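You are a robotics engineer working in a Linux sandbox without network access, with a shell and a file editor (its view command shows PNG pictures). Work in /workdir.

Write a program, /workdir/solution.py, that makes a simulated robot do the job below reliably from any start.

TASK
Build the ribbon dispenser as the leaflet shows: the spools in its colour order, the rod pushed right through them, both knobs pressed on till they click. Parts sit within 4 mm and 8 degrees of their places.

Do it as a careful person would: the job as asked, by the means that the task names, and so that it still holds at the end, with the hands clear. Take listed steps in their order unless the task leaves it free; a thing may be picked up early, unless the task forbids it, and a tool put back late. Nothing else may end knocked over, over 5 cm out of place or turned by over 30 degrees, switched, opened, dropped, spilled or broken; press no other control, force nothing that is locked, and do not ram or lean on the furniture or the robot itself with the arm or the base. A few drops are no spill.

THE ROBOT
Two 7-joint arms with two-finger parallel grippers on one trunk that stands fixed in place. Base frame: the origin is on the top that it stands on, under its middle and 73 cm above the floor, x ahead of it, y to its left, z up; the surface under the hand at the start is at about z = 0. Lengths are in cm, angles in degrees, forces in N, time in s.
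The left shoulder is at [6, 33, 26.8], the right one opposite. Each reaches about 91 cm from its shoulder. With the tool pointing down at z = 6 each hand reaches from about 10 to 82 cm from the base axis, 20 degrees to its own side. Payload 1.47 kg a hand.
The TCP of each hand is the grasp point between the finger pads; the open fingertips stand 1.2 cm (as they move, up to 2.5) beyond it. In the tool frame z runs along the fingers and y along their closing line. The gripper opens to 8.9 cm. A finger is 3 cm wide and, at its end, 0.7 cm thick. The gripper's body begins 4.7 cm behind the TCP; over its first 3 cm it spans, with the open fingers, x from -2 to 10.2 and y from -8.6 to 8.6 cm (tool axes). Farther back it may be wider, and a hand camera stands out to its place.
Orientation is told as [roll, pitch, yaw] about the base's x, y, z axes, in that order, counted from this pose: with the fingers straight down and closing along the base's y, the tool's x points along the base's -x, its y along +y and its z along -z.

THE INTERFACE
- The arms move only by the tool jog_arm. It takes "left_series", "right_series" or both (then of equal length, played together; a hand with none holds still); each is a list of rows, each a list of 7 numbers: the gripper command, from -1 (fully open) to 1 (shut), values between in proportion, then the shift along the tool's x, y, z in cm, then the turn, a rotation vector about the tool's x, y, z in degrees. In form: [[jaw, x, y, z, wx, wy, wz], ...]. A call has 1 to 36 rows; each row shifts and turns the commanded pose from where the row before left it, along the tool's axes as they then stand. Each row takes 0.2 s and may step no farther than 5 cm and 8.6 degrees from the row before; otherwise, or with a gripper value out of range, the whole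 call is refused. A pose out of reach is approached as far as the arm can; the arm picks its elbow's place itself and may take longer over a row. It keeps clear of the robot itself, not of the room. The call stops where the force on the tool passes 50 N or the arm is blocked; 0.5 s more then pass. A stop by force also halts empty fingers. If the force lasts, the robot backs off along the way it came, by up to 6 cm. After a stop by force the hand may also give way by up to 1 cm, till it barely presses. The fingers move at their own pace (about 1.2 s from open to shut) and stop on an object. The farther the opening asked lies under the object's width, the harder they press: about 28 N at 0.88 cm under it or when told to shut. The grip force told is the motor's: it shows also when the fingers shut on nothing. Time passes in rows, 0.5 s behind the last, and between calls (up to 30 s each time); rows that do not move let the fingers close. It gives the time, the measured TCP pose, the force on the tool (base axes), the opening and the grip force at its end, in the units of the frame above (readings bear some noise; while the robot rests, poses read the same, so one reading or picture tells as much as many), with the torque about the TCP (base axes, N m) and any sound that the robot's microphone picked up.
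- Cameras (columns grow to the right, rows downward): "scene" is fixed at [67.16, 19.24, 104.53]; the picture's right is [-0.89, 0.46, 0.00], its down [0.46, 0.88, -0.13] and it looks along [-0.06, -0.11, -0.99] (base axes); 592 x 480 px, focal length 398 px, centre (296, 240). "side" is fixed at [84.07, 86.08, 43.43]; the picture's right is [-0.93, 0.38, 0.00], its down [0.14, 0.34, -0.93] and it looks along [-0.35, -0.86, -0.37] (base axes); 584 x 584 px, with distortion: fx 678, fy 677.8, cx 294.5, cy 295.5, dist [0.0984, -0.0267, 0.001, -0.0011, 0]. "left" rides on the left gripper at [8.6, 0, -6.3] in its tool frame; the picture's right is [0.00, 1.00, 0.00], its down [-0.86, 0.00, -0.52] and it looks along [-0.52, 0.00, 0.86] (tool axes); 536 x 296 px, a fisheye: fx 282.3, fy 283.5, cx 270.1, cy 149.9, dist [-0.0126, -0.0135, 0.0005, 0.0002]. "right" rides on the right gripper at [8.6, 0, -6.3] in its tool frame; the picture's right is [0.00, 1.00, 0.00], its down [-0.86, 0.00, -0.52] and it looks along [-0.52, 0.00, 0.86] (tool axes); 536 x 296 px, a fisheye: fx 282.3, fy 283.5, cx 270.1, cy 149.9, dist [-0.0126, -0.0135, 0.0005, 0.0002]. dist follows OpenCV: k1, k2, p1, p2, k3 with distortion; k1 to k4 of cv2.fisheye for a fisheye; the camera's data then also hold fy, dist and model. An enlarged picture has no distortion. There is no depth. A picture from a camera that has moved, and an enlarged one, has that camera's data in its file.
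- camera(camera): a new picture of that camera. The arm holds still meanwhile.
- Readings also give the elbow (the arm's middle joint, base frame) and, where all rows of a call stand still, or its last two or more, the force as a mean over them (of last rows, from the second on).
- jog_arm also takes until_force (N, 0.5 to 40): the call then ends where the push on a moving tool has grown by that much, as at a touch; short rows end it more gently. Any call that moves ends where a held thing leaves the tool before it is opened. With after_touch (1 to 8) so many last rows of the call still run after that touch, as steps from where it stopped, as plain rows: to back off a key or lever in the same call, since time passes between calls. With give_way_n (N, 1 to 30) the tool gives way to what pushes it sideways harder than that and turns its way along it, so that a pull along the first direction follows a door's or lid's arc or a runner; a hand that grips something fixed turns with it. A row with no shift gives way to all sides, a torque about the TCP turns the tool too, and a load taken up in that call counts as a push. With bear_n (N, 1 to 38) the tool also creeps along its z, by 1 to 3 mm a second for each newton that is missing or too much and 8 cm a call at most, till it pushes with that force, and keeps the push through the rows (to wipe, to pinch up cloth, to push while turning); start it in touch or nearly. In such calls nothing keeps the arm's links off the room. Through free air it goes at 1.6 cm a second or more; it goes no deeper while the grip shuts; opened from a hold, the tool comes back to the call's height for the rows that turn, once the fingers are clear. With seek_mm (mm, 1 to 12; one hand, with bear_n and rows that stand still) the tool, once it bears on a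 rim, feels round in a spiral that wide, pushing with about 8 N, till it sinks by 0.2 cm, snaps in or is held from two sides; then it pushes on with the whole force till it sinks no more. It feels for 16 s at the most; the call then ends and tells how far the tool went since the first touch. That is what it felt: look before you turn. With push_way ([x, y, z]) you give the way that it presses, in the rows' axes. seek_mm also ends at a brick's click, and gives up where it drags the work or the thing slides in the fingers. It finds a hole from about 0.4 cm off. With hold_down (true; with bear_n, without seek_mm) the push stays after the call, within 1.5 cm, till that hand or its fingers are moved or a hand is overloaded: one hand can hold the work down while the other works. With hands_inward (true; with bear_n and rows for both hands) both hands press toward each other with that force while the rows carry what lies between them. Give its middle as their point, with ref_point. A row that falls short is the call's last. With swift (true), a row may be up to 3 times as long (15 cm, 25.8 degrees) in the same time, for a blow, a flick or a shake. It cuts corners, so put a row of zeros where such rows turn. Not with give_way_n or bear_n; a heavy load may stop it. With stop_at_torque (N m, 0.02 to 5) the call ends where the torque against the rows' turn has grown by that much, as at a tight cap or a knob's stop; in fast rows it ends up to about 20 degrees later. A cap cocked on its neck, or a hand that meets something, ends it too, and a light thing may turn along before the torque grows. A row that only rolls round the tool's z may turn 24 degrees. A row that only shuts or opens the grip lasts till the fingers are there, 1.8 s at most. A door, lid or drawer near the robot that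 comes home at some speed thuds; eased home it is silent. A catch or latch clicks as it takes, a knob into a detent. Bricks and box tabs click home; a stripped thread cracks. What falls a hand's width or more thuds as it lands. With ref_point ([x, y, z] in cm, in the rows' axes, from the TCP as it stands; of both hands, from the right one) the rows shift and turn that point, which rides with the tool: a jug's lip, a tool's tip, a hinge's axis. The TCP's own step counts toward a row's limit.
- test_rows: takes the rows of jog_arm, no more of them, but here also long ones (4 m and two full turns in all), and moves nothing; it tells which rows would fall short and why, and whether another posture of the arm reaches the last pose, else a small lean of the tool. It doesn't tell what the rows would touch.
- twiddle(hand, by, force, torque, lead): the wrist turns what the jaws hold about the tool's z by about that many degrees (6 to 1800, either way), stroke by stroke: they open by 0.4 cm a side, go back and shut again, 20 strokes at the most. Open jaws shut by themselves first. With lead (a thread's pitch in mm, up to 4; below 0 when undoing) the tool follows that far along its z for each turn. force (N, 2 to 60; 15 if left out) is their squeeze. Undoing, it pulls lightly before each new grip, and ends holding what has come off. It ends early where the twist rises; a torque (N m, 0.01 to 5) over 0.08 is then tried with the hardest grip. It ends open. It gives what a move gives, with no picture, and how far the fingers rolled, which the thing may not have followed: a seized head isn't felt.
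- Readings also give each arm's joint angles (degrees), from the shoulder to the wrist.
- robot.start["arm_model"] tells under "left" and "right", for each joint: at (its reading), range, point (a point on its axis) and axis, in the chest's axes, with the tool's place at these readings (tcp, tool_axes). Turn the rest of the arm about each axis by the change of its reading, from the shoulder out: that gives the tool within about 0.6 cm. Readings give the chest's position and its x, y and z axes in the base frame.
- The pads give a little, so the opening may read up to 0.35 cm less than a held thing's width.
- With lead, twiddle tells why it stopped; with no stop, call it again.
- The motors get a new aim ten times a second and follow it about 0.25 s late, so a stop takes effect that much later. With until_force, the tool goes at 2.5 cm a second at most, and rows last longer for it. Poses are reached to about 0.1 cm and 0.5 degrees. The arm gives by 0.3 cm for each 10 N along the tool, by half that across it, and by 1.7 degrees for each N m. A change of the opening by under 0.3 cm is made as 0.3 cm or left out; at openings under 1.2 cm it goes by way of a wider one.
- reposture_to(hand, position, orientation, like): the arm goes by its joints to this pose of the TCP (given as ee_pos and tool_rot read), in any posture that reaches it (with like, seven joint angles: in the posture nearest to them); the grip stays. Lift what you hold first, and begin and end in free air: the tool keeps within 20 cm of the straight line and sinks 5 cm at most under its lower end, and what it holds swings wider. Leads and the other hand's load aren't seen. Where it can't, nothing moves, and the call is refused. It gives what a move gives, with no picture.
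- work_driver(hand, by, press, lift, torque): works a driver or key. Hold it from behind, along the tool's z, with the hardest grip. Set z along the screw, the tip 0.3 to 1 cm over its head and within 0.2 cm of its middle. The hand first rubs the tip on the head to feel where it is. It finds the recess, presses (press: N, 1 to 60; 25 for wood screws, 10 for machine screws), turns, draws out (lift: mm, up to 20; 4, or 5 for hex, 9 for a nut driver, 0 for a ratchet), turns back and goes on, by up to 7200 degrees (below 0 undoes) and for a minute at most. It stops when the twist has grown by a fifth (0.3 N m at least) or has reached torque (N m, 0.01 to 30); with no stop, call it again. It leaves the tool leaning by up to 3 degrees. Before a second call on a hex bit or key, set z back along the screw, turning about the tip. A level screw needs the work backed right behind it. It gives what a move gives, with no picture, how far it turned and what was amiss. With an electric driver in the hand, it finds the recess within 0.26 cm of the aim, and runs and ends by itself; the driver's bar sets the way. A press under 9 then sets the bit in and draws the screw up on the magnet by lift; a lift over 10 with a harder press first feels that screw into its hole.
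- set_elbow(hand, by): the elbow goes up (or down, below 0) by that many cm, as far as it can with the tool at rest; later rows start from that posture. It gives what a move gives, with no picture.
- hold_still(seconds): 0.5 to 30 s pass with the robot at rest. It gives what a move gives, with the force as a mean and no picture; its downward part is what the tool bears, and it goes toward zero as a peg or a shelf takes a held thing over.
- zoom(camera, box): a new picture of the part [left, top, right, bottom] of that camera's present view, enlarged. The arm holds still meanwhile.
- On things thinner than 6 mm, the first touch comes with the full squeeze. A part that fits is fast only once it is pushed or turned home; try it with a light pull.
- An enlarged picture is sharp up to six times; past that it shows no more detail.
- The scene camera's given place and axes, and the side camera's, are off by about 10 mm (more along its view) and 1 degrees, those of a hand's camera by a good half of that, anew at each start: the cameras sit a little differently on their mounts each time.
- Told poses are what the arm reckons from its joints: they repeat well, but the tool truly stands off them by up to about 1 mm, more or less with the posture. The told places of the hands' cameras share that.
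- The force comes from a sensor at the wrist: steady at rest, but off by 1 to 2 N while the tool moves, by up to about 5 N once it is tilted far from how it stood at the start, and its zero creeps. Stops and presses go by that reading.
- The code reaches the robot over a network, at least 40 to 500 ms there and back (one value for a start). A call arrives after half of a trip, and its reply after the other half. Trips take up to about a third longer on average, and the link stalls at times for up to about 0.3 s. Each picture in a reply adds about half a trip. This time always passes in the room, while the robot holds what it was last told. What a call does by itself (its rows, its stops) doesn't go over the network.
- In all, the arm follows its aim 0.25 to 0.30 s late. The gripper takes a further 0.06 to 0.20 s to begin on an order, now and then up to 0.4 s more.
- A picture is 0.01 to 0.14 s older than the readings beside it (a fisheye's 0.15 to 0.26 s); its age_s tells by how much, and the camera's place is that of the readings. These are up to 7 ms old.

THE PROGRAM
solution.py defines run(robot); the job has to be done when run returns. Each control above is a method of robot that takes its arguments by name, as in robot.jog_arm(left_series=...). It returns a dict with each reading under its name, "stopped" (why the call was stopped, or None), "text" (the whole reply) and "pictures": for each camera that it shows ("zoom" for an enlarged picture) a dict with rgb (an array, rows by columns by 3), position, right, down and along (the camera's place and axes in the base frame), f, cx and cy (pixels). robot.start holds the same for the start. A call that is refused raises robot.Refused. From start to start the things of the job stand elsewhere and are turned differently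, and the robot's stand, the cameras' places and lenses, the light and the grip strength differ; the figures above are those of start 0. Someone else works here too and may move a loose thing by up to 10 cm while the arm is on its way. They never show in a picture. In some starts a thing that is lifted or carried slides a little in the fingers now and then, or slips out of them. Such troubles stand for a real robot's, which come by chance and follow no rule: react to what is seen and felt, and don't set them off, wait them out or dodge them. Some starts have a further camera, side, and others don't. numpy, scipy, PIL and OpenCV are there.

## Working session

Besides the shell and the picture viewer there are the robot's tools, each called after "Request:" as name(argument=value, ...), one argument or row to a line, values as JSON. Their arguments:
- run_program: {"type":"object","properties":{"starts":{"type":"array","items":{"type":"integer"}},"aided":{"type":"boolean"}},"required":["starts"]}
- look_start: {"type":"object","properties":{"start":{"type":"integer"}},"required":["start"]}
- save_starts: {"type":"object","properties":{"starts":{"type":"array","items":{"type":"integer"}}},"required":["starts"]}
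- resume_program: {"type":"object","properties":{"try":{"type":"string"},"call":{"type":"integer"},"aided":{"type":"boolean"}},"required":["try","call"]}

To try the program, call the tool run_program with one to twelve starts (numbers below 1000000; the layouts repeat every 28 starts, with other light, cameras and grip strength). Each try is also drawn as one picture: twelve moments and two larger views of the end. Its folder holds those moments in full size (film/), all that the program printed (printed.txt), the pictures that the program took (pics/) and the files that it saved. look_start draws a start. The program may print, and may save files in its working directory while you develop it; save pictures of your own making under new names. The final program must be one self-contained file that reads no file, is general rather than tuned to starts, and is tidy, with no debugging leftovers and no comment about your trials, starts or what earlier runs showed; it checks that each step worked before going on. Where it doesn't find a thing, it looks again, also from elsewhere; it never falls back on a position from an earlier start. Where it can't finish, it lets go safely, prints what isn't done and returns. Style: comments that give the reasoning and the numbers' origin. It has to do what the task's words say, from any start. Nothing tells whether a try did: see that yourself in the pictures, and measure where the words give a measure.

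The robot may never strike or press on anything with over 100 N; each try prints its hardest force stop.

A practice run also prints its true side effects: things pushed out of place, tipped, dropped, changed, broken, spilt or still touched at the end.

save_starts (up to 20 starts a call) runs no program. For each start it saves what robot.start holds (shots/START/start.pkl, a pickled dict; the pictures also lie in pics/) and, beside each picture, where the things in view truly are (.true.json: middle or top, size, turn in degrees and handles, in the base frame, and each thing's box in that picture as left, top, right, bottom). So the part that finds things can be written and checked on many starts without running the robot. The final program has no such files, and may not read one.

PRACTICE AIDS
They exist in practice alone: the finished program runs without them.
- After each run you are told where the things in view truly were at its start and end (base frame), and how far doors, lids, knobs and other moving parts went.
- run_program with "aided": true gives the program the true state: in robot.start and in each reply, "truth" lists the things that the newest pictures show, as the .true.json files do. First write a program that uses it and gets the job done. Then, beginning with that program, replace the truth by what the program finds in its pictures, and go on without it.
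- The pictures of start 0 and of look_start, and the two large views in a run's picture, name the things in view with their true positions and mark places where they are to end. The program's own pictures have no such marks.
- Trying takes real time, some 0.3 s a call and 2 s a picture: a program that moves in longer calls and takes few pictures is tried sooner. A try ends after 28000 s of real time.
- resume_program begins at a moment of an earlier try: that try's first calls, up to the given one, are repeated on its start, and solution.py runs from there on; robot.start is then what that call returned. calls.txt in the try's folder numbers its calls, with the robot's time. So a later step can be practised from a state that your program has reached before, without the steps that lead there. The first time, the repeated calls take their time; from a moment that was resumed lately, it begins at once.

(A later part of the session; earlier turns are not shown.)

```bash
cd /workdir && cat src/a_geom.py src/b_shape.py src/c_kit.py
```

```text
import dataclasses
import functools
import itertools

import cv2
import numpy as np
from scipy.optimize import least_squares, linear_sum_assignment
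from scipy.spatial.transform import Rotation

X, Y, Z = np.eye(3)


# --------------------------------------------------------------------------------------------------
# Poses: 4 x 4 matrices, lengths in cm, angles in degrees
# --------------------------------------------------------------------------------------------------

def pose(point=(0, 0, 0), axes=np.eye(3)):
    frame = np.eye(4)
    frame[:3, :3], frame[:3, 3] = axes, point
    return frame


def shift(x=0.0, y=0.0, z=0.0):
    return pose((x, y, z))


def turn(axis, degrees=1.0):
    return pose(axes=Rotation.from_rotvec(np.multiply(axis, degrees), degrees=True).as_matrix())


def inverse(frame):
    return pose(-frame[:3, :3].T @ frame[:3, 3], frame[:3, :3].T)


def apply(frame, points):
    return np.asarray(points, float) @ frame[:3, :3].T + frame[:3, 3]


def nudge(step):
    """The pose for three shifts and a rotation vector."""
    return pose(step[:3]) @ turn(step[3:])


def difference(a, b):
    """The six numbers that nudge a into b, in a's axes."""
    step = inverse(a) @ b
    return np.r_[step[:3, 3], Rotation.from_matrix(step[:3, :3]).as_rotvec(degrees=True)]


def apart(a, b):
    """Distance and angle between two poses."""
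    step = difference(a, b)
    return np.linalg.norm(step[:3]), np.linalg.norm(step[3:])


def unit(vectors):
    return vectors / (np.linalg.norm(vectors, axis=-1, keepdims=True) + 1e-12)


def angle_between(a, b):
    return np.degrees(np.arccos(np.clip(unit(a) @ unit(b), -1, 1)))


def swing(a, b):
    """The shortest turn from the direction a to b."""
    return turn(unit(np.cross(a, b) + 1e-9), angle_between(a, b))


def heading(vector):
    return np.degrees(np.arctan2(vector[1], vector[0]))


def grid(xs, ys, zs):
    return np.stack(np.meshgrid(xs, ys, zs, indexing="ij"), axis=-1).reshape(-1, 3).astype(float)


def spread(reach, step):
    """Steps from -reach to reach, with 0 among them."""
    return np.arange(-int(reach / step + 1e-6), int(reach / step + 1e-6) + 1) * step
# --------------------------------------------------------------------------------------------------
# Shapes: the edges that a camera can see of a thing, and the solids that hide edges or stand in the way
# --------------------------------------------------------------------------------------------------

class Solid:
    """A box along its thing's axes or, with an axis (0, 1, 2), the cylinder that fills that box."""

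    def __init__(self, low, high, axis=None):
        self.centre, self.half = np.add(low, high) / 2, np.abs(np.subtract(high, low)) / 2
        self.axis, self.across = axis, [i for i in range(3) if i != axis]

    def distance(self, points):
        offset = points - self.centre
        excess = np.abs(offset) - self.half
        if self.axis is not None:
            radial = np.linalg.norm(offset[:, self.across], axis=1) - self.half[self.across[0]]
            excess = np.c_[excess[:, self.axis], radial]
        return np.linalg.norm(np.maximum(excess, 0), axis=1) + np.minimum(excess.max(1), 0)

    def hides(self, points, eye):
        """Which rays from the points to the eye cross the solid, shrunk so that its own edges stay in sight."""
        start, ray, half = points - self.centre, eye - points + 1e-9, self.half - 0.02
        planes = np.stack([(-half - start) / ray, (half - start) / ray])
        enter, leave = np.maximum(planes.min(0).max(1), 0), np.minimum(planes.max(0).min(1), 1)
        if self.axis is not None:
            start, ray = start[:, self.across], ray[:, self.across]
            a, b, c = (ray ** 2).sum(1), (start * ray).sum(1), (start ** 2).sum(1) - half[self.across[0]] ** 2
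            root = np.sqrt(np.maximum(b * b - a * c, 0))
            enter, leave = np.maximum(enter, (-b - root) / a), np.minimum(leave, (-b + root) / a)
        return leave > enter

    def skin(self, spacing):
        """Points on the surface."""
        steps = [np.linspace(-1, 1, int(np.ceil(2 * half / spacing)) + 1) for half in self.half]
        points = grid(*steps)
        points = points[np.abs(points).max(1) > 0.999]
        if self.axis is not None:
            square = points[:, self.across]
            points[:, self.across] = unit(square) * np.abs(square).max(1, keepdims=True)
        return self.centre + points * self.half


class Shape:
    """Edges as points with tangents, round bodies whose outline depends on the eye, solids and colours."""

    def __init__(self, spacing):
        self.spacing = spacing
        self.sharp, self.rounds, self.solids = [], [], []
        self.paint, self.painted = None, np.zeros((0, 3))

    def _stations(self, length):
        count = max(2, int(round(length / self.spacing)))
        return (np.arange(count)[:, None] + 0.5) / count

    def _line(self, start, end):
        span = np.subtract(end, start)
        points = start + self._stations(np.linalg.norm(span)) * span
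        return points, np.tile(unit(span), (len(points), 1))

    def lines(self, *corners):
        self.sharp += [self._line(start, end) for start, end in zip(corners, corners[1:])]

    def rectangle(self, x0, x1, y0, y1, z):
        self.lines((x0, y0, z), (x1, y0, z), (x1, y1, z), (x0, y1, z), (x0, y0, z))

    def circle(self, centre, axis, radius, sweep=360):
        """A circle about Y or Z, or its part from +X on (about Y: over the top). Small ones are sampled densely."""
        other = np.abs(np.cross(axis, X))
        angle = self._stations(np.radians(sweep) * max(radius, 0.9)) * np.radians(sweep)
        self.sharp.append((centre + radius * (np.cos(angle) * X + np.sin(angle) * other),
                           np.cos(angle) * other - np.sin(angle) * X))

    def round(self, start, end, radius, end_radius=None):
        """The outline of a cylinder or a cone."""
        self.rounds.append((start, end, radius, radius if end_radius is None else end_radius))

    def solid(self, low, high, axis=None):
        self.solids.append(Solid(low, high, axis))
        return self

    def edges(self, eye):
        found = list(self.sharp)
        for start, end, radius, end_radius in self.rounds:
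            axis = unit(end - start)
            out = (eye - start) - ((eye - start) @ axis) * axis
            ratio = radius / np.linalg.norm(out)
            for side in (-1, 1) if ratio < 1 else ():
                normal = ratio * unit(out) + side * np.sqrt(1 - ratio ** 2) * np.cross(axis, unit(out))
                found.append(self._line(start + radius * normal, end + end_radius * normal))
        return [np.vstack(column) for column in zip(*found)]

    def skin(self):
        return np.vstack([solid.skin(np.clip(np.median(solid.half) / 3.5, 0.4, 1.2)) for solid in self.solids])

    def bounds(self):
        return Solid(np.min([solid.centre - solid.half for solid in self.solids], axis=0),
                     np.max([solid.centre + solid.half for solid in self.solids], axis=0))


class Thing:
    """A shape at a pose."""

    def __init__(self, shape, frame):
        self.shape, self.frame = shape, frame

    @property
    def point(self):
        return self.frame[:3, 3]

    def distance(self, points, upto=2.0):
        """How near the nearest of the points comes, if nearer than upto."""
        local = apply(inverse(self.frame), points)
        near = local[(np.abs(local - self.shape.bounds.centre) < self.shape.bounds.half + upto).all(1)]
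        return min(upto, *(solid.distance(near).min() for solid in self.shape.solids)) if len(near) else upto

    def hides(self, points, eye):
        back = inverse(self.frame)
        local, eye = apply(back, points), apply(back, eye)
        hidden = self.shape.bounds.hides(local, eye)
        if hidden.any():
            hidden[hidden] = np.any([solid.hides(local[hidden], eye) for solid in self.shape.solids], axis=0)
        return hidden
# --------------------------------------------------------------------------------------------------
# The kit. Its sizes are measured on the parts; where anything stands is always found in pictures.
# --------------------------------------------------------------------------------------------------

# The leaflet's order, left to right for someone who faces the base's pins.
COLOUR_ORDER = ("red", "orange", "yellow", "green", "teal", "blue", "purple", "pink", "white", "black")

BASE_HEIGHT = 2.2     # the base's top over the mat
MAT_HEIGHT = 1.1      # the mat's top over the table
POCKET_PITCH = 2.36
SLOT_Y = 12.8         # the end plates' slots, from the middle of the row
AXLE_Z = 1.5          # the spools' bores and the plates' holes over the top of the base, or of a rack
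PIN_X, PIN_Y, PIN_TOP = 5.27, 10.5, 2.2
COLLAR = 0.3          # the bar rests on a collar round each pin
ROD_LENGTH = 27.8     # from the handle to the tip


def base_shape():
    """Origin on top, in the middle of the pockets; x towards the pins, y from red to black."""
    shape = Shape(0.4)
    shape.rectangle(-3.53, 6.47, -14.5, 14.5, 0)
    pockets = [((i - 4.5) * POCKET_PITCH, 0.97) for i in range(10)] + [(-SLOT_Y, 0.32), (SLOT_Y, 0.32)]
    for (y, half), (chamfer, z) in itertools.product(pockets, ((0, -0.125), (0.122, 0))):
        shape.rectangle(-2.07 - chamfer, 2.07 + chamfer, y - half - chamfer, y + half + chamfer, z)
    shape.solid((-3.53, -14.5, -BASE_HEIGHT), (6.47, 14.5, -0.11))
    for side in (-1, 1):
        foot = np.array([PIN_X, side * PIN_Y, 0])
        shape.circle(foot + COLLAR * Z, Z, 0.7)
        shape.circle(foot + PIN_TOP * Z, Z, 0.25)
        shape.round(foot + COLLAR * Z, foot + (PIN_TOP - 0.35) * Z, 0.345)
        shape.solid(foot - (0.7, 0.7, 0), foot + (0.7, 0.7, COLLAR), 2)
        shape.solid(foot - (0.3, 0.3, 0), foot + (0.3, 0.3, PIN_TOP), 2)
        for x in (-4.5, 4.0):  # the cleats that hold the base's corners
            shape.solid((x, side * 12.3, -BASE_HEIGHT), (x + 3.4, side * 15.5, -1.2))
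    shape.paint, shape.painted = "walnut", grid((-2.9, 3.3, 5.5), (-13.5, -7, 0, 7, 13.5), (0,))
    return shape


def spool_shape():
    """Origin in the middle, y along the bore."""
    shape = Shape(0.25)
    for side in (-1, 1):
        for y, radius in ((0.9, 2.495), (0.9, 2.09), (0.9, 1.195), (0.9, 0.78), (0.765, 2.495), (0.765, 2.31)):
            shape.circle(side * y * Y, Y, radius)
        shape.solid((-2.5, side * 0.765, -2.5), (2.5, side * 0.9, 2.5), 1)
    shape.round(-0.765 * Y, 0.765 * Y, 2.31)
    shape.solid((-2.31, -0.8, -2.31), (2.31, 0.8, 2.31), 1)
    shape.painted = np.vstack([apply(turn(Y, spin), [(2.31, -0.35, 0), (2.31, 0, 0), (2.31, 0.35, 0),
                                                     (1.65, -0.9, 0), (1.65, 0.9, 0)]) for spin in range(0, 360, 15)])
    return shape


def plate_shape():
    """Origin in the hole, y through it, z from the tenon to the round top."""
    shape = Shape(0.2)
    for y in (-0.3, 0.3):
        shape.circle(y * Y, Y, 0.55)
        shape.circle(y * Y + 0.5 * Z, Y, 2.8, 180)
        shape.lines(*[(x, y, z) for x, z in ((2.8, 0.5), (2.8, -1.5), (2.0, -1.5), (2.0, -3.0),
                                             (-2.0, -3.0), (-2.0, -1.5), (-2.8, -1.5), (-2.8, 0.5))])
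    shape.solid((-2.8, -0.3, -2.3), (2.8, 0.3, 3.3), 1)
    shape.solid((-2.8, -0.3, -1.5), (2.8, 0.3, 0.5))
    shape.solid((-2.0, -0.3, -3.0), (2.0, 0.3, 0))
    shape.paint, shape.painted = "beech", grid((-1.4, 1.4), (-0.3, 0.3), (-0.7, 0.8, 2.2))
    return shape


def rod_shape():
    """Origin where the shaft leaves the handle, y from the tip to the handle."""
    shape = Shape(0.2)
    shape.circle(0.03 * Y, Y, 0.86)
    shape.circle(2.42 * Y, Y, 0.74)
    shape.round(0 * Y, 2.2 * Y, 0.89)
    shape.round(0 * Y, (0.6 - ROD_LENGTH) * Y, 0.37)
    shape.round((0.6 - ROD_LENGTH) * Y, -ROD_LENGTH * Y, 0.37, 0.13)
    shape.solid((-0.87, 0.03, -0.87), (0.87, 2.3, 0.87), 1)
    shape.solid((-0.36, 0.6 - ROD_LENGTH, -0.36), (0.36, 0, 0.36), 1)
    shape.paint, shape.painted = "red", np.vstack([apply(turn(Y, spin), grid((0.89,), (0.6, 1.2, 1.8), (0,)))
                                                   for spin in range(0, 360, 30)])
    return shape


def bar_shape():
    """Origin in the middle, y along the bar, z along its holes."""
    shape = Shape(0.2)
    for z in (-0.5, 0.5):
        shape.rectangle(-0.795, 0.795, -11.98, 11.98, z)
        for side in (-1, 1):
            shape.circle(side * PIN_Y * Y + z * Z, Z, 0.4)
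    shape.solid((-0.8, -11.98, -0.5), (0.8, 11.98, 0.5))
    shape.paint, shape.painted = "beech", np.vstack([grid((0,), range(-9, 10, 3), (-0.5, 0.5)),
                                                     grid((-0.8, 0.8), range(-9, 10, 6), (0,))])
    return shape


def knob_shape():
    """Origin in the mouth of its bore, z towards its dome."""
    shape = Shape(0.1)
    shape.circle(0 * Z, Z, 0.9)
    shape.circle(1.4 * Z, Z, 0.9)
    shape.round(0 * Z, 1.4 * Z, 0.9)
    shape.solid((-0.9, -0.9, 0), (0.9, 0.9, 1.4), 2)
    shape.solid((-0.45, -0.45, 1.3), (0.45, 0.45, 1.65), 2)
    shape.paint, shape.painted = "red", np.vstack([apply(turn(Z, spin), [(0.9, 0, 0.7), (0.4, 0, 1.65)])
                                                   for spin in range(0, 360, 45)])
    return shape


BASE, SPOOL, PLATE, ROD, BAR, KNOB = (make() for make in (base_shape, spool_shape, plate_shape, rod_shape,
                                                         bar_shape, knob_shape))

# What holds the parts ready, in the axes of the part that stands in it.
RACK = Shape(1).solid((-3.15, -2.1, -3.0), (3.15, 2.1, -AXLE_Z))
PLATE_STAND = Shape(1).solid((-2.95, -3.0, -3.6), (2.95, 3.0, -AXLE_Z))
ROD_RESTS = Shape(1).solid((-1.4, -4.2, -2.1), (1.4, -3.0, -0.3)).solid((-1.4, -22.2, -2.1), (1.4, -21.0, -0.3))


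def leaflet_shape():
    """An A3 board, origin in its middle, x out of its face, z to its title: its outline and its three dark drawings."""
    shape = Shape(0.5)
    for outline in (((-21, -14.85), (21, -14.85), (21, 14.85), (-21, 14.85), (-21, -14.85)),
                    ((1.0, -7.3), (18.7, -7.3), (18.7, -13.4), (1.0, -13.4), (1.0, -7.3)),
                    ((-20.2, 6.7), (-11.7, 4.9), (-10.7, 7.1), (-19.2, 8.75), (-20.2, 6.7)),
                    ((-16.7, -7.9), (-18.2, -10.9), (-4.1, -13.9), (-2.9, -11.3))):
        shape.lines(*[(0, y, z) for y, z in outline])
    return shape.solid((-0.5, -21, -14.85), (0, 21, 14.85))


LEAFLET = leaflet_shape()
LEAFLET_INK = np.array([(0, y, z) for y, z in (
    (2.5, -9), (6, -12), (10, -9), (14, -12), (17.5, -9), (-16, -9.5), (-12, -10.5), (-8, -11), (-5, -12),
    (-18, 7.3), (-13, 6.3), (5, 7.5), (15.5, 7.5), (-5, 7.5))])
LEAFLET_PAPER = np.array([(0, y, z) for y, z in (
    (-19, -13.3), (-14.5, -13.6), (-0.8, -12.5), (-0.8, -8.5), (-6, -6.8), (-19.5, -6.5), (12, -5), (18, -5.5),
    (-15, 10.5), (-18, 4.2), (-8.7, 8.5), (1, 9.3), (12, 9.3), (-14, 2), (-5, 2), (4, 2), (14, 2), (20, -13.5))])
LEAFLET_SPOOLS = [(0, 3.4 + 1.44 * place, -9.55) for place in range(10)]  # in its drawing from above
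# The board leans back by 30 degrees on a flat foot, with a rib between the two.
LEAFLET_FOOT = Shape(1).solid((-20, -21, -0.3), (0, 21, 0.2)).solid((-18, -0.5, 0), (-7, 0.5, 12))
LEAFLET_TO_FOOT = shift(z=-14.85) @ turn(Y, 30)
```

```bash
cd /workdir && cat src/d_vision.py
```

```text
# --------------------------------------------------------------------------------------------------
# Vision: shapes are matched to the edges in pictures
# --------------------------------------------------------------------------------------------------

# Brightness and two hue axes, from logarithms of R, G and B: so shade and exposure change only the first.
OPPONENT = np.array([[1, 1, 1], [3, -3, 0], [1.5, 1.5, -3]], np.float32) / 3

# Hues against the grey of the mat (red - green, yellow - blue), and how far light and gloss may carry them.
PAINTS = {"walnut": ((0.25, 0.25), 0.24), "beech": ((0.2, 0.36), 0.24), "red": ((1.05, 0.3), 0.62)}


def told_camera(picture):
    axes = np.stack([picture["right"], picture["down"], picture["along"]], axis=1)
    return pose(picture["position"], Rotation.from_matrix(axes).as_matrix())


def lens_pixels(picture, local):
    """Where points in the camera's axes fall in its picture, through its lens."""
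    lens = np.array([[picture["f"], 0, picture["cx"]], [0, picture.get("fy", picture["f"]), picture["cy"]], [0, 0, 1]])
    project = cv2.fisheye.projectPoints if picture.get("model") == "fisheye" else cv2.projectPoints
    distortion = np.array(picture.get("dist", np.zeros(5)), float)
    return project(np.array(local, float).reshape(-1, 1, 3), np.zeros(3), np.zeros(3), lens, distortion)[0][:, 0]


def sample(image, pixels):
    """The image's values at a 2-D array of pixels; zero outside."""
    pixels = pixels.astype(np.float32)
    return np.concatenate([cv2.remap(image, pixels[row:row + 30000], None, cv2.INTER_LINEAR)
                           for row in range(0, len(pixels), 30000)])  # remap takes under 32767 rows


class View:
    """A picture freed of distortion, with its camera's pose and the fingers that stand in it."""

    def __init__(self, picture, camera, tool=None, fingers=(), grey=(0, 0)):
        self.camera, self.tool, self.fingers, self.grey = camera, tool, list(fingers), grey
        self.focal, self.centre = picture["f"], np.array([picture["cx"], picture["cy"]]) - 0.5
        image = np.log(picture["rgb"].astype(np.float32) + 12) @ OPPONENT.T  # 12 keeps the grain of dark parts down
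        self.valid = np.ones(image.shape[:2], np.float32)
        if picture.get("model"):
            rows, columns = (int(1.35 * size) for size in image.shape[:2])  # room for the unbent corners
            self.centre = np.array([columns, rows]) / 2
            rays = grid(np.arange(columns) - self.centre[0], np.arange(rows) - self.centre[1], [self.focal])
            source = lens_pixels(picture, rays).reshape(columns, rows, 2).transpose(1, 0, 2) - 0.5
            image, self.valid = sample(image, source), sample(self.valid, source)
        self.valid = cv2.erode(self.valid, np.ones((9, 9)), borderType=cv2.BORDER_CONSTANT, borderValue=0)
        self.image = cv2.GaussianBlur(image, (0, 0), 0.8)
        self._fields = {}

    @property
    def eye(self):
        return self.camera[:3, 3]

    def project(self, points):
        local = (points - self.eye) @ self.camera[:3, :3]
        return self.centre + self.focal * local[..., :2] / np.maximum(local[..., 2:], 0.1)

    def scale(self, points):
        """Pixels to the cm at these points."""
        return self.focal / max(np.median((np.atleast_2d(points) - self.eye) @ self.camera[:3, 2]), 3)

    def shows(self, points, screens=()):
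        seen = sample(self.valid, self.project(points)[None])[0] > 0.99
        for screen in [*screens, *self.fingers]:
            if seen.any():
                seen[seen] = ~screen.hides(points[seen], self.eye)
        return seen

    def edges(self, thing, screens=None):
        """Edge points that face the eye, and their normals in the picture; with screens, only those in sight."""
        points, tangents = thing.shape.edges(apply(inverse(thing.frame), self.eye))
        points, tangents = apply(thing.frame, points), tangents @ thing.frame[:3, :3].T
        seen = ~thing.hides(points, self.eye) if screens is None else self.shows(points, [thing, *screens])
        points, tangents = points[seen], tangents[seen]
        return points, unit(self.project(points + 0.01 * tangents) - self.project(points))[:, ::-1] * (1, -1)

    def field(self, blur):
        """Each pixel's edge direction as a doubled angle, near length 1 on any clear edge, smeared by blur pixels."""
        blur = round(2 ** (round(2 * np.log2(max(blur, 0.5))) / 2), 2)
        if blur not in self._fields:
            smooth = max(0.3, 0.4 * blur)
            image = cv2.GaussianBlur(self.image, (0, 0), smooth)
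            dx, dy = (cv2.Sobel(image, cv2.CV_32F, *order, scale=1 / 8) for order in ((1, 0), (0, 1)))
            xx, yy, xy = (dx * dx).sum(2), (dy * dy).sum(2), (dx * dy).sum(2)
            faint = 0.04 / np.hypot(1.6, smooth)  # the slope of a step of a tenth in brightness
            field = np.dstack([xx - yy, 2 * xy]) * (self.valid / (xx + yy + np.float32(faint ** 2)))[..., None]
            self._fields[blur] = cv2.GaussianBlur(field, (0, 0), 0.7 * blur)
        return self._fields[blur]

    def agreement(self, pixels, normals, blur):
        """For each row of pixels: 1 where all lie on edges with these normals, about 0 on a blank or in clutter."""
        doubled = np.c_[normals[:, 0] ** 2 - normals[:, 1] ** 2, 2 * normals[:, 0] * normals[:, 1]]
        return sample(self.field(blur), pixels).reshape(len(pixels), -1) @ doubled.ravel() / len(normals)

    def nearest_edges(self, pixels, normals, reach):
        """The edge nearest to each pixel along its normal, to a fraction of a pixel, and its weight."""
        steps = spread(np.ceil(reach) + 1.5, 0.5)
        line = pixels[:, None] + steps[:, None] * normals[:, None]
        sideways = normals[:, None, ::-1] * (1, -1)
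        profile = np.mean([sample(self.image, line + offset * sideways) for offset in (-2, -0.7, 0.7, 2)], axis=0)
        slope, steps = np.linalg.norm(profile[:, 2:] - profile[:, :-2], axis=2), steps[2:-2]
        before, here, after = slope[:, :-2], slope[:, 1:-1], slope[:, 2:]
        peak = (here >= before) & (here > after) & (here > 0.015) & (sample(self.valid, line[:, 2:-2]) > 0.99)
        best = np.argmax(peak * np.minimum(here, 0.1) * np.exp(-2 * (steps / reach) ** 2), axis=1)
        before, here, after, peak = (values[np.arange(len(best)), best] for values in (before, here, after, peak))
        offset = peak * (steps[best] + 0.25 * (before - after) / np.minimum(before - 2 * here + after, -1e-9))
        return pixels + offset[:, None] * normals, peak * np.minimum(here / 0.07, 1)

    def colour(self, points, screens=()):
        """The median brightness and hue at those of the points that are in sight."""
        points = points[self.shows(points, screens)]
        if not len(points):
            return None
        return np.median(sample(self.image, self.project(points)[None])[0], axis=0) - (0, *self.grey)

    def painted(self, pixels, paint):
        """For each row of pixels, the share that has the paint's hue."""
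        hue, slack = PAINTS[paint]
        return (np.linalg.norm(sample(self.image, pixels)[..., 1:] - self.grey - hue, axis=2) < slack).mean(1)


def scan(shape, frames, offsets, view, blur, screens=None):
    """Tries each pose at each offset; gives each pose's best as (score, pose), the best first. blur is in cm."""
    found = []
    for frame in frames:
        thing, tried = Thing(shape, frame), offsets
        if shape.paint:
            spots = apply(frame, shape.painted)
            spots = spots[~thing.hides(spots, view.eye) if screens is None else view.shows(spots, [thing, *screens])]
            if len(spots):
                tried = offsets[view.painted(view.project(spots + offsets[:, None]), shape.paint) > 0.55]
        if not len(tried):
            continue
        points, normals = view.edges(thing, screens)
        if len(points) < 20:
            continue
        some = np.linspace(0, len(points) - 1, min(len(points), 40 + len(points) // 6)).astype(int)
        scores = view.agreement(view.project(points[some] + tried[:, None]), normals[some], blur * view.scale(points))
        found.append((scores.max(), shift(*tried[scores.argmax()]) @ frame))
    return sorted(found, key=lambda entry: -entry[0])


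class Fit(Thing):
    """A shape drawn on to the edges in some views, from a guess up to reach cm off.

    slack tells how far the guess may be off along and about the axes of pivot (the guess's own if none): it holds
    what the pictures don't tell. quality is the share of the edges in sight that the pictures bear out.
    """

    def __init__(self, shape, guess, views, slack, screens=(), reach=0.25, pivot=None):
        super().__init__(shape, guess)
        self.quality, self.count, self.matches = 0.0, 0, []
        pivot = guess if pivot is None else pivot
        step, stiffness = np.zeros(6), np.diag(1 / np.square(slack))
        for distance in np.r_[np.geomspace(reach, 0.05, 6), 0.05]:
            self.matches = [match for view in views if (match := self._match(view, screens, distance))]
            if not self.matches:
                return
            here = pivot @ nudge(step)
            slopes, misses, weights, reaches = (np.concatenate(column) for column in zip(
                *[self._linearise(match, here) for match in self.matches]))
            change = np.zeros(6)
            for share in (0.6, 0.4, 0.3, 0.3):  # of the reach: farther misses are other edges, and fade out
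                trust = weights / (1 + ((misses + slopes @ change) / (share * reaches)) ** 2) ** 2 / reaches ** 2
                change = -np.linalg.solve(slopes.T @ (slopes * trust[:, None]) + stiffness,
                                          slopes.T @ (trust * misses) + stiffness @ step)
            step = difference(pivot, here @ nudge(change))
            self.frame = pivot @ nudge(step) @ inverse(pivot) @ guess
        self._grade(views, screens)

    def _match(self, view, screens, distance):
        points, normals = view.edges(self, screens)
        if len(points) < 12:
            return None
        reach = max(2.0, distance * view.scale(points))
        pixels, weights = view.nearest_edges(view.project(points), normals, reach)
        return view, apply(inverse(self.frame), points), pixels, normals, weights, reach

    def _linearise(self, match, pivot):
        view, local, pixels, normals, weights, reach = match
        points = apply(self.frame, local)
        misses = [((view.project(apply(pivot @ nudge(step) @ inverse(pivot), points)) - pixels) * normals).sum(1)
                  for step in np.vstack([np.zeros(6), 1e-4 * np.eye(6)])]
        return (np.array(misses[1:]) - misses[0]).T / 1e-4, misses[0], weights, np.full(len(weights), reach)

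    def _grade(self, views, screens):
        total, self.count = 0.0, 0
        for view in views:
            points, normals = view.edges(self, screens)
            if len(points):
                total += len(points) * view.agreement(view.project(points)[None], normals, 0.02 * view.scale(points))[0]
                self.count += len(points)
        self.quality = total / max(self.count, 40)  # a few points alone prove nothing


def best_fit(shape, frames, offsets, view, slack, screens=(), blur=0.12, tries=3, pivot=None):
    """Scans round the poses and fits the most likely ones; None where the shape's paint isn't there."""
    fits = [Fit(shape, frame, [view], slack, screens, 2 * blur, pivot)
            for _, frame in scan(shape, frames, offsets, view, blur, screens)[:tries]]
    return max(fits, key=lambda fit: fit.quality, default=None)


def find_base(view):
    """The base in a fixed camera's view: a reddish oblong on the grey mat whose edges fit. None if it isn't seen."""
    xs, ys, height = np.arange(10, 100), np.arange(-70, 71), MAT_HEIGHT + BASE_HEIGHT
    redness = sample(view.image[..., 1], view.project(grid(xs, ys, [height])).reshape(len(xs), len(ys), 2))
    redness = np.minimum(redness, 0.4)  # so that a bright red spool counts for no more than the wood
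    patch, likely = grid(spread(19, 1), spread(19, 1), [0]), []
    for yaw in range(0, 180, 5):
        x, y, _ = np.abs(apply(turn(Z, -yaw), patch)).T
        inside, around = (x < 4.5) & (y < 14), (x < 9) & (y < 18) & ((x > 6) | (y > 15.5))
        kernel = (inside / inside.sum() - around / around.sum()).reshape(39, 39).astype(np.float32)
        likely.append(cv2.filter2D(redness, -1, kernel))
    likely, fits = np.array(likely), []
    for _ in range(5):
        yaw, row, column = np.unravel_index(likely.argmax(), likely.shape)
        likely[:, max(row - 5, 0):row + 6, max(column - 5, 0):column + 6] = 0
        middle = shift(xs[row], ys[column], height) @ turn(Z, 5 * yaw)
        view.grey = mat_hue(view, middle @ shift(-1.47))
        frames = [middle @ turn(Z, side + spin) @ shift(-1.47) for side in (0, 180) for spin in spread(6, 2)]
        offsets = grid(spread(2.4, 0.3), spread(6, 0.3), [0]) @ middle[:3, :3].T
        fits.append(best_fit(BASE, frames, offsets, view, (1, 1, 1, 0.1, 0.1, 3), blur=0.25))
    return max((fit for fit in fits if fit and fit.quality > 0.25), key=lambda fit: fit.quality, default=None)


def mat_hue(view, base):
    """The hue that the mat round the base has in this view: the light's and the camera's colour cast."""
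    colour = view.colour(apply(base, grid((-5.5, 8, 9, 10), range(-10, 11), [-BASE_HEIGHT])), [Thing(BASE, base)])
    return view.grey if colour is None else colour[1:] + view.grey


def find_leaflet(view):
    """The leaflet's board, standing or fallen on its back: first by its dark drawings on paper, then by its edges."""
    brightness = cv2.GaussianBlur(view.image[..., 0], (0, 0), 0.6 * view.scale(np.array([30, 0, 10])))
    spots = np.vstack([LEAFLET_INK, LEAFLET_PAPER])
    pattern = np.r_[-np.ones(len(LEAFLET_INK)), np.ones(len(LEAFLET_PAPER))]
    places, likely = grid(np.arange(10, 75, 1.5), np.arange(-65, 66, 1.5), [0]), []
    for lie, yaw in itertools.product((shift(z=13.2) @ turn(Y, -30), shift(z=11) @ turn(Y, -134)), range(-90, 91, 5)):
        frame = turn(Z, yaw) @ lie
        pixels = view.project(apply(frame, spots) + places[:, None])
        values, seen = sample(brightness, pixels), sample(view.valid, pixels) > 0.99
        values = seen * (values - (seen * values).sum(1, keepdims=True) / (seen.sum(1, keepdims=True) + 1e-9))
        scores = values @ pattern / np.sqrt((values ** 2).sum(1) + 0.5)
        likely.append((scores.max(), shift(*places[scores.argmax()]) @ frame))
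    fits = []
    for _, frame in sorted(likely, key=lambda entry: -entry[0])[:4]:
        frames = [pose(frame[:3, 3]) @ turn(Z, spin) @ pose(axes=frame[:3, :3]) for spin in spread(4, 2)]
        fits.append(best_fit(LEAFLET, frames, grid(spread(2, 0.4), spread(2, 0.4), spread(1.5, 1.5)), view,
                             (1, 1, 0.3, 0.7, 0.7, 3), blur=0.35, pivot=pose(frame[:3, 3]), tries=2))
    return max((fit for fit in fits if fit and fit.quality > 0.35), key=lambda fit: fit.quality, default=None)
```

```bash
cd /workdir && cat src/e_hand.py src/f_plan.py
```

```text
# --------------------------------------------------------------------------------------------------
# One arm with its gripper and its camera
# --------------------------------------------------------------------------------------------------

FULL_OPENING = 8.9
FINGERS_DOWN = pose(axes=np.diag([1.0, -1.0, -1.0]))  # the camera on the +x side, the fingers closing along y


class Mishap(Exception):
    """A step didn't go as planned; it may be tried again."""


def fingertip(opening):
    """How far the fingertips stand beyond the TCP: they swing on 5.5 cm links, from 1.2 cm (open) to 2.5."""
    return np.sqrt(5.5 ** 2 - (opening / 2 - 0.9) ** 2) - 3.0


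@functools.cache
def gripper_shape(opening):
    shape, half, tip = Shape(1), opening / 2, fingertip(opening)
    for side in (-1, 1):
        shape.solid((-1.5, side * half, tip - 4.0), (1.5, side * (half + 0.7), tip))            # finger
        shape.solid((-0.9, side * half, tip - 4.0), (0.9, side * (half + 1.25), tip - 0.9))     # its backing
        shape.solid((-1.5, side * half, tip - 6.0), (1.5, side * (half + 3.0), tip - 3.6))      # knuckle
        shape.solid((-1.5, side * 2.0, -9.5), (1.5, side * (6.4 + half / 2), tip - 5.9))        # links
    shape.solid((-2.0, -5.2, -7.7), (2.0, 5.2, -4.7))                                           # palm
    shape.solid((-3.8, -5.2, -16.0), (3.8, 5.2, -7.7))                                          # body
    shape.solid((-6.0, -2.0, -12.5), (-3.8, 2.0, -8.0))                                         # box on its back
    shape.solid((7.0, -1.4, -9.0), (10.6, 1.4, -5.2))                                           # camera
    return shape


@functools.cache
def finger_screen(opening):
    """The fingers as they hide things from the hand's camera, a little larger than they are."""
    shape, half, tip = Shape(1), opening / 2, fingertip(opening)
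    for side in (-1, 1):
        shape.solid((-1.7, side * half, -5), (1.7, side * (half + 1.0), tip + 0.2))
        shape.solid((-1.3, side * half, -5), (1.3, side * (half + 1.5), tip - 0.7))
    return shape


class Hand:
    def __init__(self, robot, side):
        self.robot, self.side = robot, side
        self.opening, self.grey = FULL_OPENING, (0, 0)
        self.load = None  # what it holds, posed in the tool's axes
        self.read(robot.start)
        self.lens = robot.camera(camera=side)["pictures"][side]
        self.mount = self.told_mount = inverse(self.tool) @ told_camera(self.lens)

        model = robot.start["arm_model"][side]
        shoulder, elbow, wrist = (np.array(model["point"][joint]) for joint in (1, 3, 5))
        self.shoulder = shoulder @ np.array(robot.start["chest axes"]) + robot.start["chest position"]
        self.upper_arm, self.forearm = np.linalg.norm(elbow - shoulder), np.linalg.norm(wrist - elbow)
        self.hand_length = abs((model["tcp"] - wrist) @ model["axis"][6])
        self.wrist_offset = np.linalg.norm(np.cross(model["tcp"] - wrist, model["axis"][6]))
        self.roll_sense = -np.sign((model["tcp"] - wrist) @ model["axis"][6])

    def read(self, reply):
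        reading = {name[len(self.side) + 1:]: value for name, value in reply.items() if name.startswith(self.side)}
        axes = Rotation.from_euler("xyz", reading["tool_rot"], degrees=True).as_matrix() @ np.diag([-1, 1, -1])
        self.tool = pose(reading["ee_pos"], axes)
        self.width, self.force = reading["width"], np.array(reading["contact_force"])
        self.last_joint = reading["joint angles"][6]

    # ---- The arm's geometry

    def bearing(self, tool):
        return heading(tool[:3, 3] - self.shoulder)

    def lean_and_roll(self, tool):
        """The tool's lean off the vertical as a rotation vector, and its roll from the middle of the wrist's range."""
        lean = unit(np.cross(-Z, tool[:3, 2])) * angle_between(-Z, tool[:3, 2])
        return lean, (heading((turn(-lean) @ tool)[:3, 0]) - self.bearing(tool) + 180) % 360 - 180

    def posture(self, tool):
        """Shoulder, elbow, wrist and the top of the hand with the elbow up, or None if the pose is out of reach."""
        down = tool[:3, 2]
        top = tool[:3, 3] - self.hand_length * down
        along = top - self.shoulder
        for _ in range(3):  # the wrist stands off the tool's axis on the side that the forearm comes from
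            outward = unit(along - (along @ down) * down)
            wrist = top - self.wrist_offset * outward
            span, line = np.linalg.norm(wrist - self.shoulder), unit(wrist - self.shoulder)
            part = (span ** 2 + self.upper_arm ** 2 - self.forearm ** 2) / (2 * span)
            rise = np.sqrt(max(self.upper_arm ** 2 - part ** 2, 0))
            elbow = self.shoulder + part * line + rise * unit(Z - line[2] * line)
            along = wrist - elbow
        # Keep off the folded and the straight elbow, and 20 degrees off the last joint's stops.
        if 17 < span < self.upper_arm + self.forearm - 1.2 and angle_between(outward, tool[:3, 0]) < 155:
            return np.array([self.shoulder, elbow, wrist, top])
        return None

    def between(self, start, end, step):
        """Poses from start to end, rolling the way round that stays within the wrist's range."""
        (lean0, roll0), (lean1, roll1) = self.lean_and_roll(start), self.lean_and_roll(end)
        near_stop = np.sign(self.roll_sense * self.last_joint)  # at half a turn, only the joint tells which side
        roll0, roll1 = (roll + 360 * near_stop if roll * near_stop < -165 and abs(self.last_joint) > 120 else roll
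                        for roll in (roll0, roll1))
        first = np.r_[start[:3, 3], lean0, roll0 + self.bearing(start)]
        change = np.r_[end[:3, 3], lean1, roll1 + self.bearing(end)] - first
        turning = np.linalg.norm(change[3:6]) + abs(change[6])
        count = int(np.ceil(max(np.linalg.norm(change[:3]) / step, turning / min(8, 6 * step), 1)))
        states = first + np.arange(1, count + 1)[:, None] / count * change
        return [pose(state[:3]) @ turn(state[3:6]) @ turn(Z, state[6]) @ FINGERS_DOWN for state in states]

    # ---- Moving

    def jog(self, steps, **options):
        jaw = float(np.clip(1 - 2 * self.opening / FULL_OPENING, -1, 1))
        rows = [[jaw, *map(float, step)] for step in steps]
        for first in range(0, len(rows), 36):
            reply = self.robot.jog_arm(**{self.side + "_series": rows[first:first + 36]}, **options)
            self.read(reply)
            if reply["stopped"]:
                break
        return reply

    def steps_to(self, targets, step):
        poses = [self.tool]
        for target in targets:
            poses += self.between(poses[-1], target, step)
        return [difference(a, b) for a, b in zip(poses, poses[1:])]

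    def move(self, *targets, step=3.0):
        """Through free air, step cm to a row."""
        reply = self.jog(self.steps_to(targets, step))
        if not reply["stopped"] and apart(self.tool, targets[-1])[0] > 0.3:  # it began bent by a push
            reply = self.jog(self.steps_to(targets[-1:], step))
        distance, angle = apart(self.tool, targets[-1])
        if reply["stopped"] or distance > 1 or angle > 3:
            raise Mishap(f"the {self.side} arm fell short: {reply['stopped'] or 'out of reach'}")

    def settle(self, target):
        """Takes out what a longer move has left over."""
        for _ in range(3):
            distance, angle = apart(self.tool, target)
            if distance > 0.035 or angle > 0.25:
                self.move(target, step=1.0)

    def feel(self, target, force, step=0.3):
        """Towards the target until the push has grown by force; short steps keep the overshoot small."""
        return self.jog(self.steps_to([target], step), until_force=force)

    def set_opening(self, opening):
        self.opening = opening
        self.jog(np.zeros((3, 6)))

    # ---- Looking

    def look(self, points=None):
        """The camera's whole view, or an enlarged one round the points."""
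        self.read(self.robot.hold_still(seconds=0.5))  # a picture is up to 0.26 s older than its readings
        if points is None:
            picture = self.robot.camera(camera=self.side)["pictures"][self.side]
        else:
            local = apply(inverse(self.tool @ self.mount), points)
            local[:, 2] = np.maximum(local[:, 2], 0.1)
            box = square_round(lens_pixels(self.lens, local), self.lens)
            picture = self.robot.zoom(camera=self.side, box=box)["pictures"]["zoom"]
        # The camera's axes are told more finely than the tool's angles.
        self.tool = pose(self.tool[:3, 3], (told_camera(picture) @ inverse(self.told_mount))[:3, :3])
        fingers = Thing(finger_screen(round(self.width, 1)), self.tool)
        return View(picture, self.tool @ self.mount, self.tool, [fingers], self.grey)


def square_round(pixels, picture):
    """A square box within the picture round those pixels that it holds, for six times enlargement at most."""
    size = np.array(picture["rgb"].shape[1::-1])
    pixels = np.clip(pixels, 0, size)
    half = np.clip(np.ptp(pixels, axis=0).max() / 2 + 4, size.max() / 12, size.min() / 2)
    middle = np.clip((pixels.min(0) + pixels.max(0)) / 2, half, size - half)
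    return [int(value) for value in (*(middle - half), *(middle + half))]
# --------------------------------------------------------------------------------------------------
# The kinds of part: how each may lie, and how it can be held
# --------------------------------------------------------------------------------------------------

@dataclasses.dataclass(eq=False)
class Grasp:
    tool: np.ndarray  # in the part's axes
    width: float
    cost: float


@dataclasses.dataclass(eq=False)
class Kind:
    shape: Shape
    rests: list        # ways to lie: (pose over the surface, yaws to try, the holder that it then stands in)
    flips: list        # half turns that leave the part as it was
    spin_axis: object  # the axis about which it is round, if any
    grasps: list
    hover: float       # how far over its place it hangs for the last look: just clear of what it goes in or on


def across(point, width, depth, aside=0.0, lean=0, cost=0.0):
    """From above and closing along the part's x, with the camera to either side.

    The fingertips reach depth past the point, the pads' middle lies aside of it, and the tool leans about x.
    """
    return [Grasp(pose(point) @ turn(X, lean) @ shift(y=aside, z=fingertip(width) - depth) @ turn(Z, side)
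                  @ FINGERS_DOWN, width, cost) for side in (-90, 90)]


def half_turns(*axes):
    return [np.eye(4)] + [turn(axis, 180) for axis in axes]


# Spools stand 0.56 cm apart, too near for a finger, so they go in by their rims. The 3 cm pads stand 0.4 cm aside:
# so they clear the neighbour and still cover both flanges. Leaning grasps reach farther.
SPOOLS = Kind(
    SPOOL, [(shift(z=2.9), range(0, 180, 10), RACK), (shift(z=0.9) @ turn(X, 90), [0], None)], half_turns(Z), Y,
    [grasp for sign in (-1, 1) for lean, depth, aside in ((0, 0.85, 0.4), (15, 0.7, 0.5), (30, 0.8, 0.65),
                                                         (42, 0.85, 0.75))
     for grasp in across((0, 0, 0), 5.0, depth, sign * aside, -sign * lean)], hover=1.6)
# Plates stand as near to the spools, so they too are held by their edges.
PLATES = Kind(
    PLATE, [(shift(z=3.5), range(0, 180, 10), PLATE_STAND), (shift(z=0.3) @ turn(X, 90), range(0, 360, 10), None)],
    half_turns(Z), None,
    [grasp for lean in (0, -20, 20, -35, 35) for grasp in across((0, 0, -0.3), 5.6, 0.85 - abs(lean) / 45, 0, lean)],
    hover=2.0)
# The pads stay 0.2 cm behind the handle's face, so that it can go right up to the plate.
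RODS = Kind(
    ROD, [(shift(z=2.0), np.arange(0, 360, 1.5), ROD_RESTS), (shift(z=0.9) @ turn(X, 1.1), np.arange(0, 360, 1.5), None)],
    half_turns(), Y, across((0, 1.7, 0), 1.8, 1.3) + across((0, 1.7, 0), 1.8, 0.65, cost=1), hover=1.0)
# The bar is held off its middle, so that the camera looks down on one of its holes.
BARS = Kind(
    BAR, [(shift(z=0.5), range(0, 180, 2), None), (shift(z=0.8) @ turn(Y, 90), range(0, 180, 2), None)],
    half_turns(X, Y, Z), None, across((0, 3.5, 0), 1.6, 0.3)[1:], hover=2.3)
KNOBS = Kind(
    KNOB, [(pose(), [0], None), (shift(z=0.9) @ turn(X, 90) @ shift(z=-0.7), range(0, 180, 15), None)],
    half_turns(), Z, across((0, 0, 0.7), 1.8, 0.45)[1:], hover=1.3)


class Part(Thing):
    def __init__(self, kind, name, frame=None):
        super().__init__(kind.shape, frame)  # no frame while it isn't known where the part lies
        self.kind, self.name = kind, name

    def alike(self, frame):
        """The poses that leave the part looking the same as in this one."""
        frames, axis = [frame @ flip for flip in self.kind.flips], self.kind.spin_axis
        if axis is None:
            return frames
        if axis is Y:  # count the spins from the one that has z on top
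            frames = [frame @ turn(Y, np.degrees(np.arctan2(frame[2, 0], frame[2, 2]))) for frame in frames]
        return [frame @ turn(axis, spin) for frame in frames for spin in range(0, 360, 5 if axis is Y else 15)]

    def nearest_alike(self, frame, other):
        """Of the poses alike to frame, the one that is turned least from the other."""
        frames, axis = [frame @ flip for flip in self.kind.flips], self.kind.spin_axis
        if axis is not None:
            frames = [pose(frame[:3, 3]) @ swing(other[:3, :3] @ axis, frame[:3, :3] @ axis) @ pose(axes=other[:3, :3])
                      for frame in frames]
        return min(frames, key=lambda frame: apart(frame, other)[1])

    def off(self, goal):
        """Distance and angle from its place."""
        return apart(self.frame, self.nearest_alike(goal, self.frame))
```

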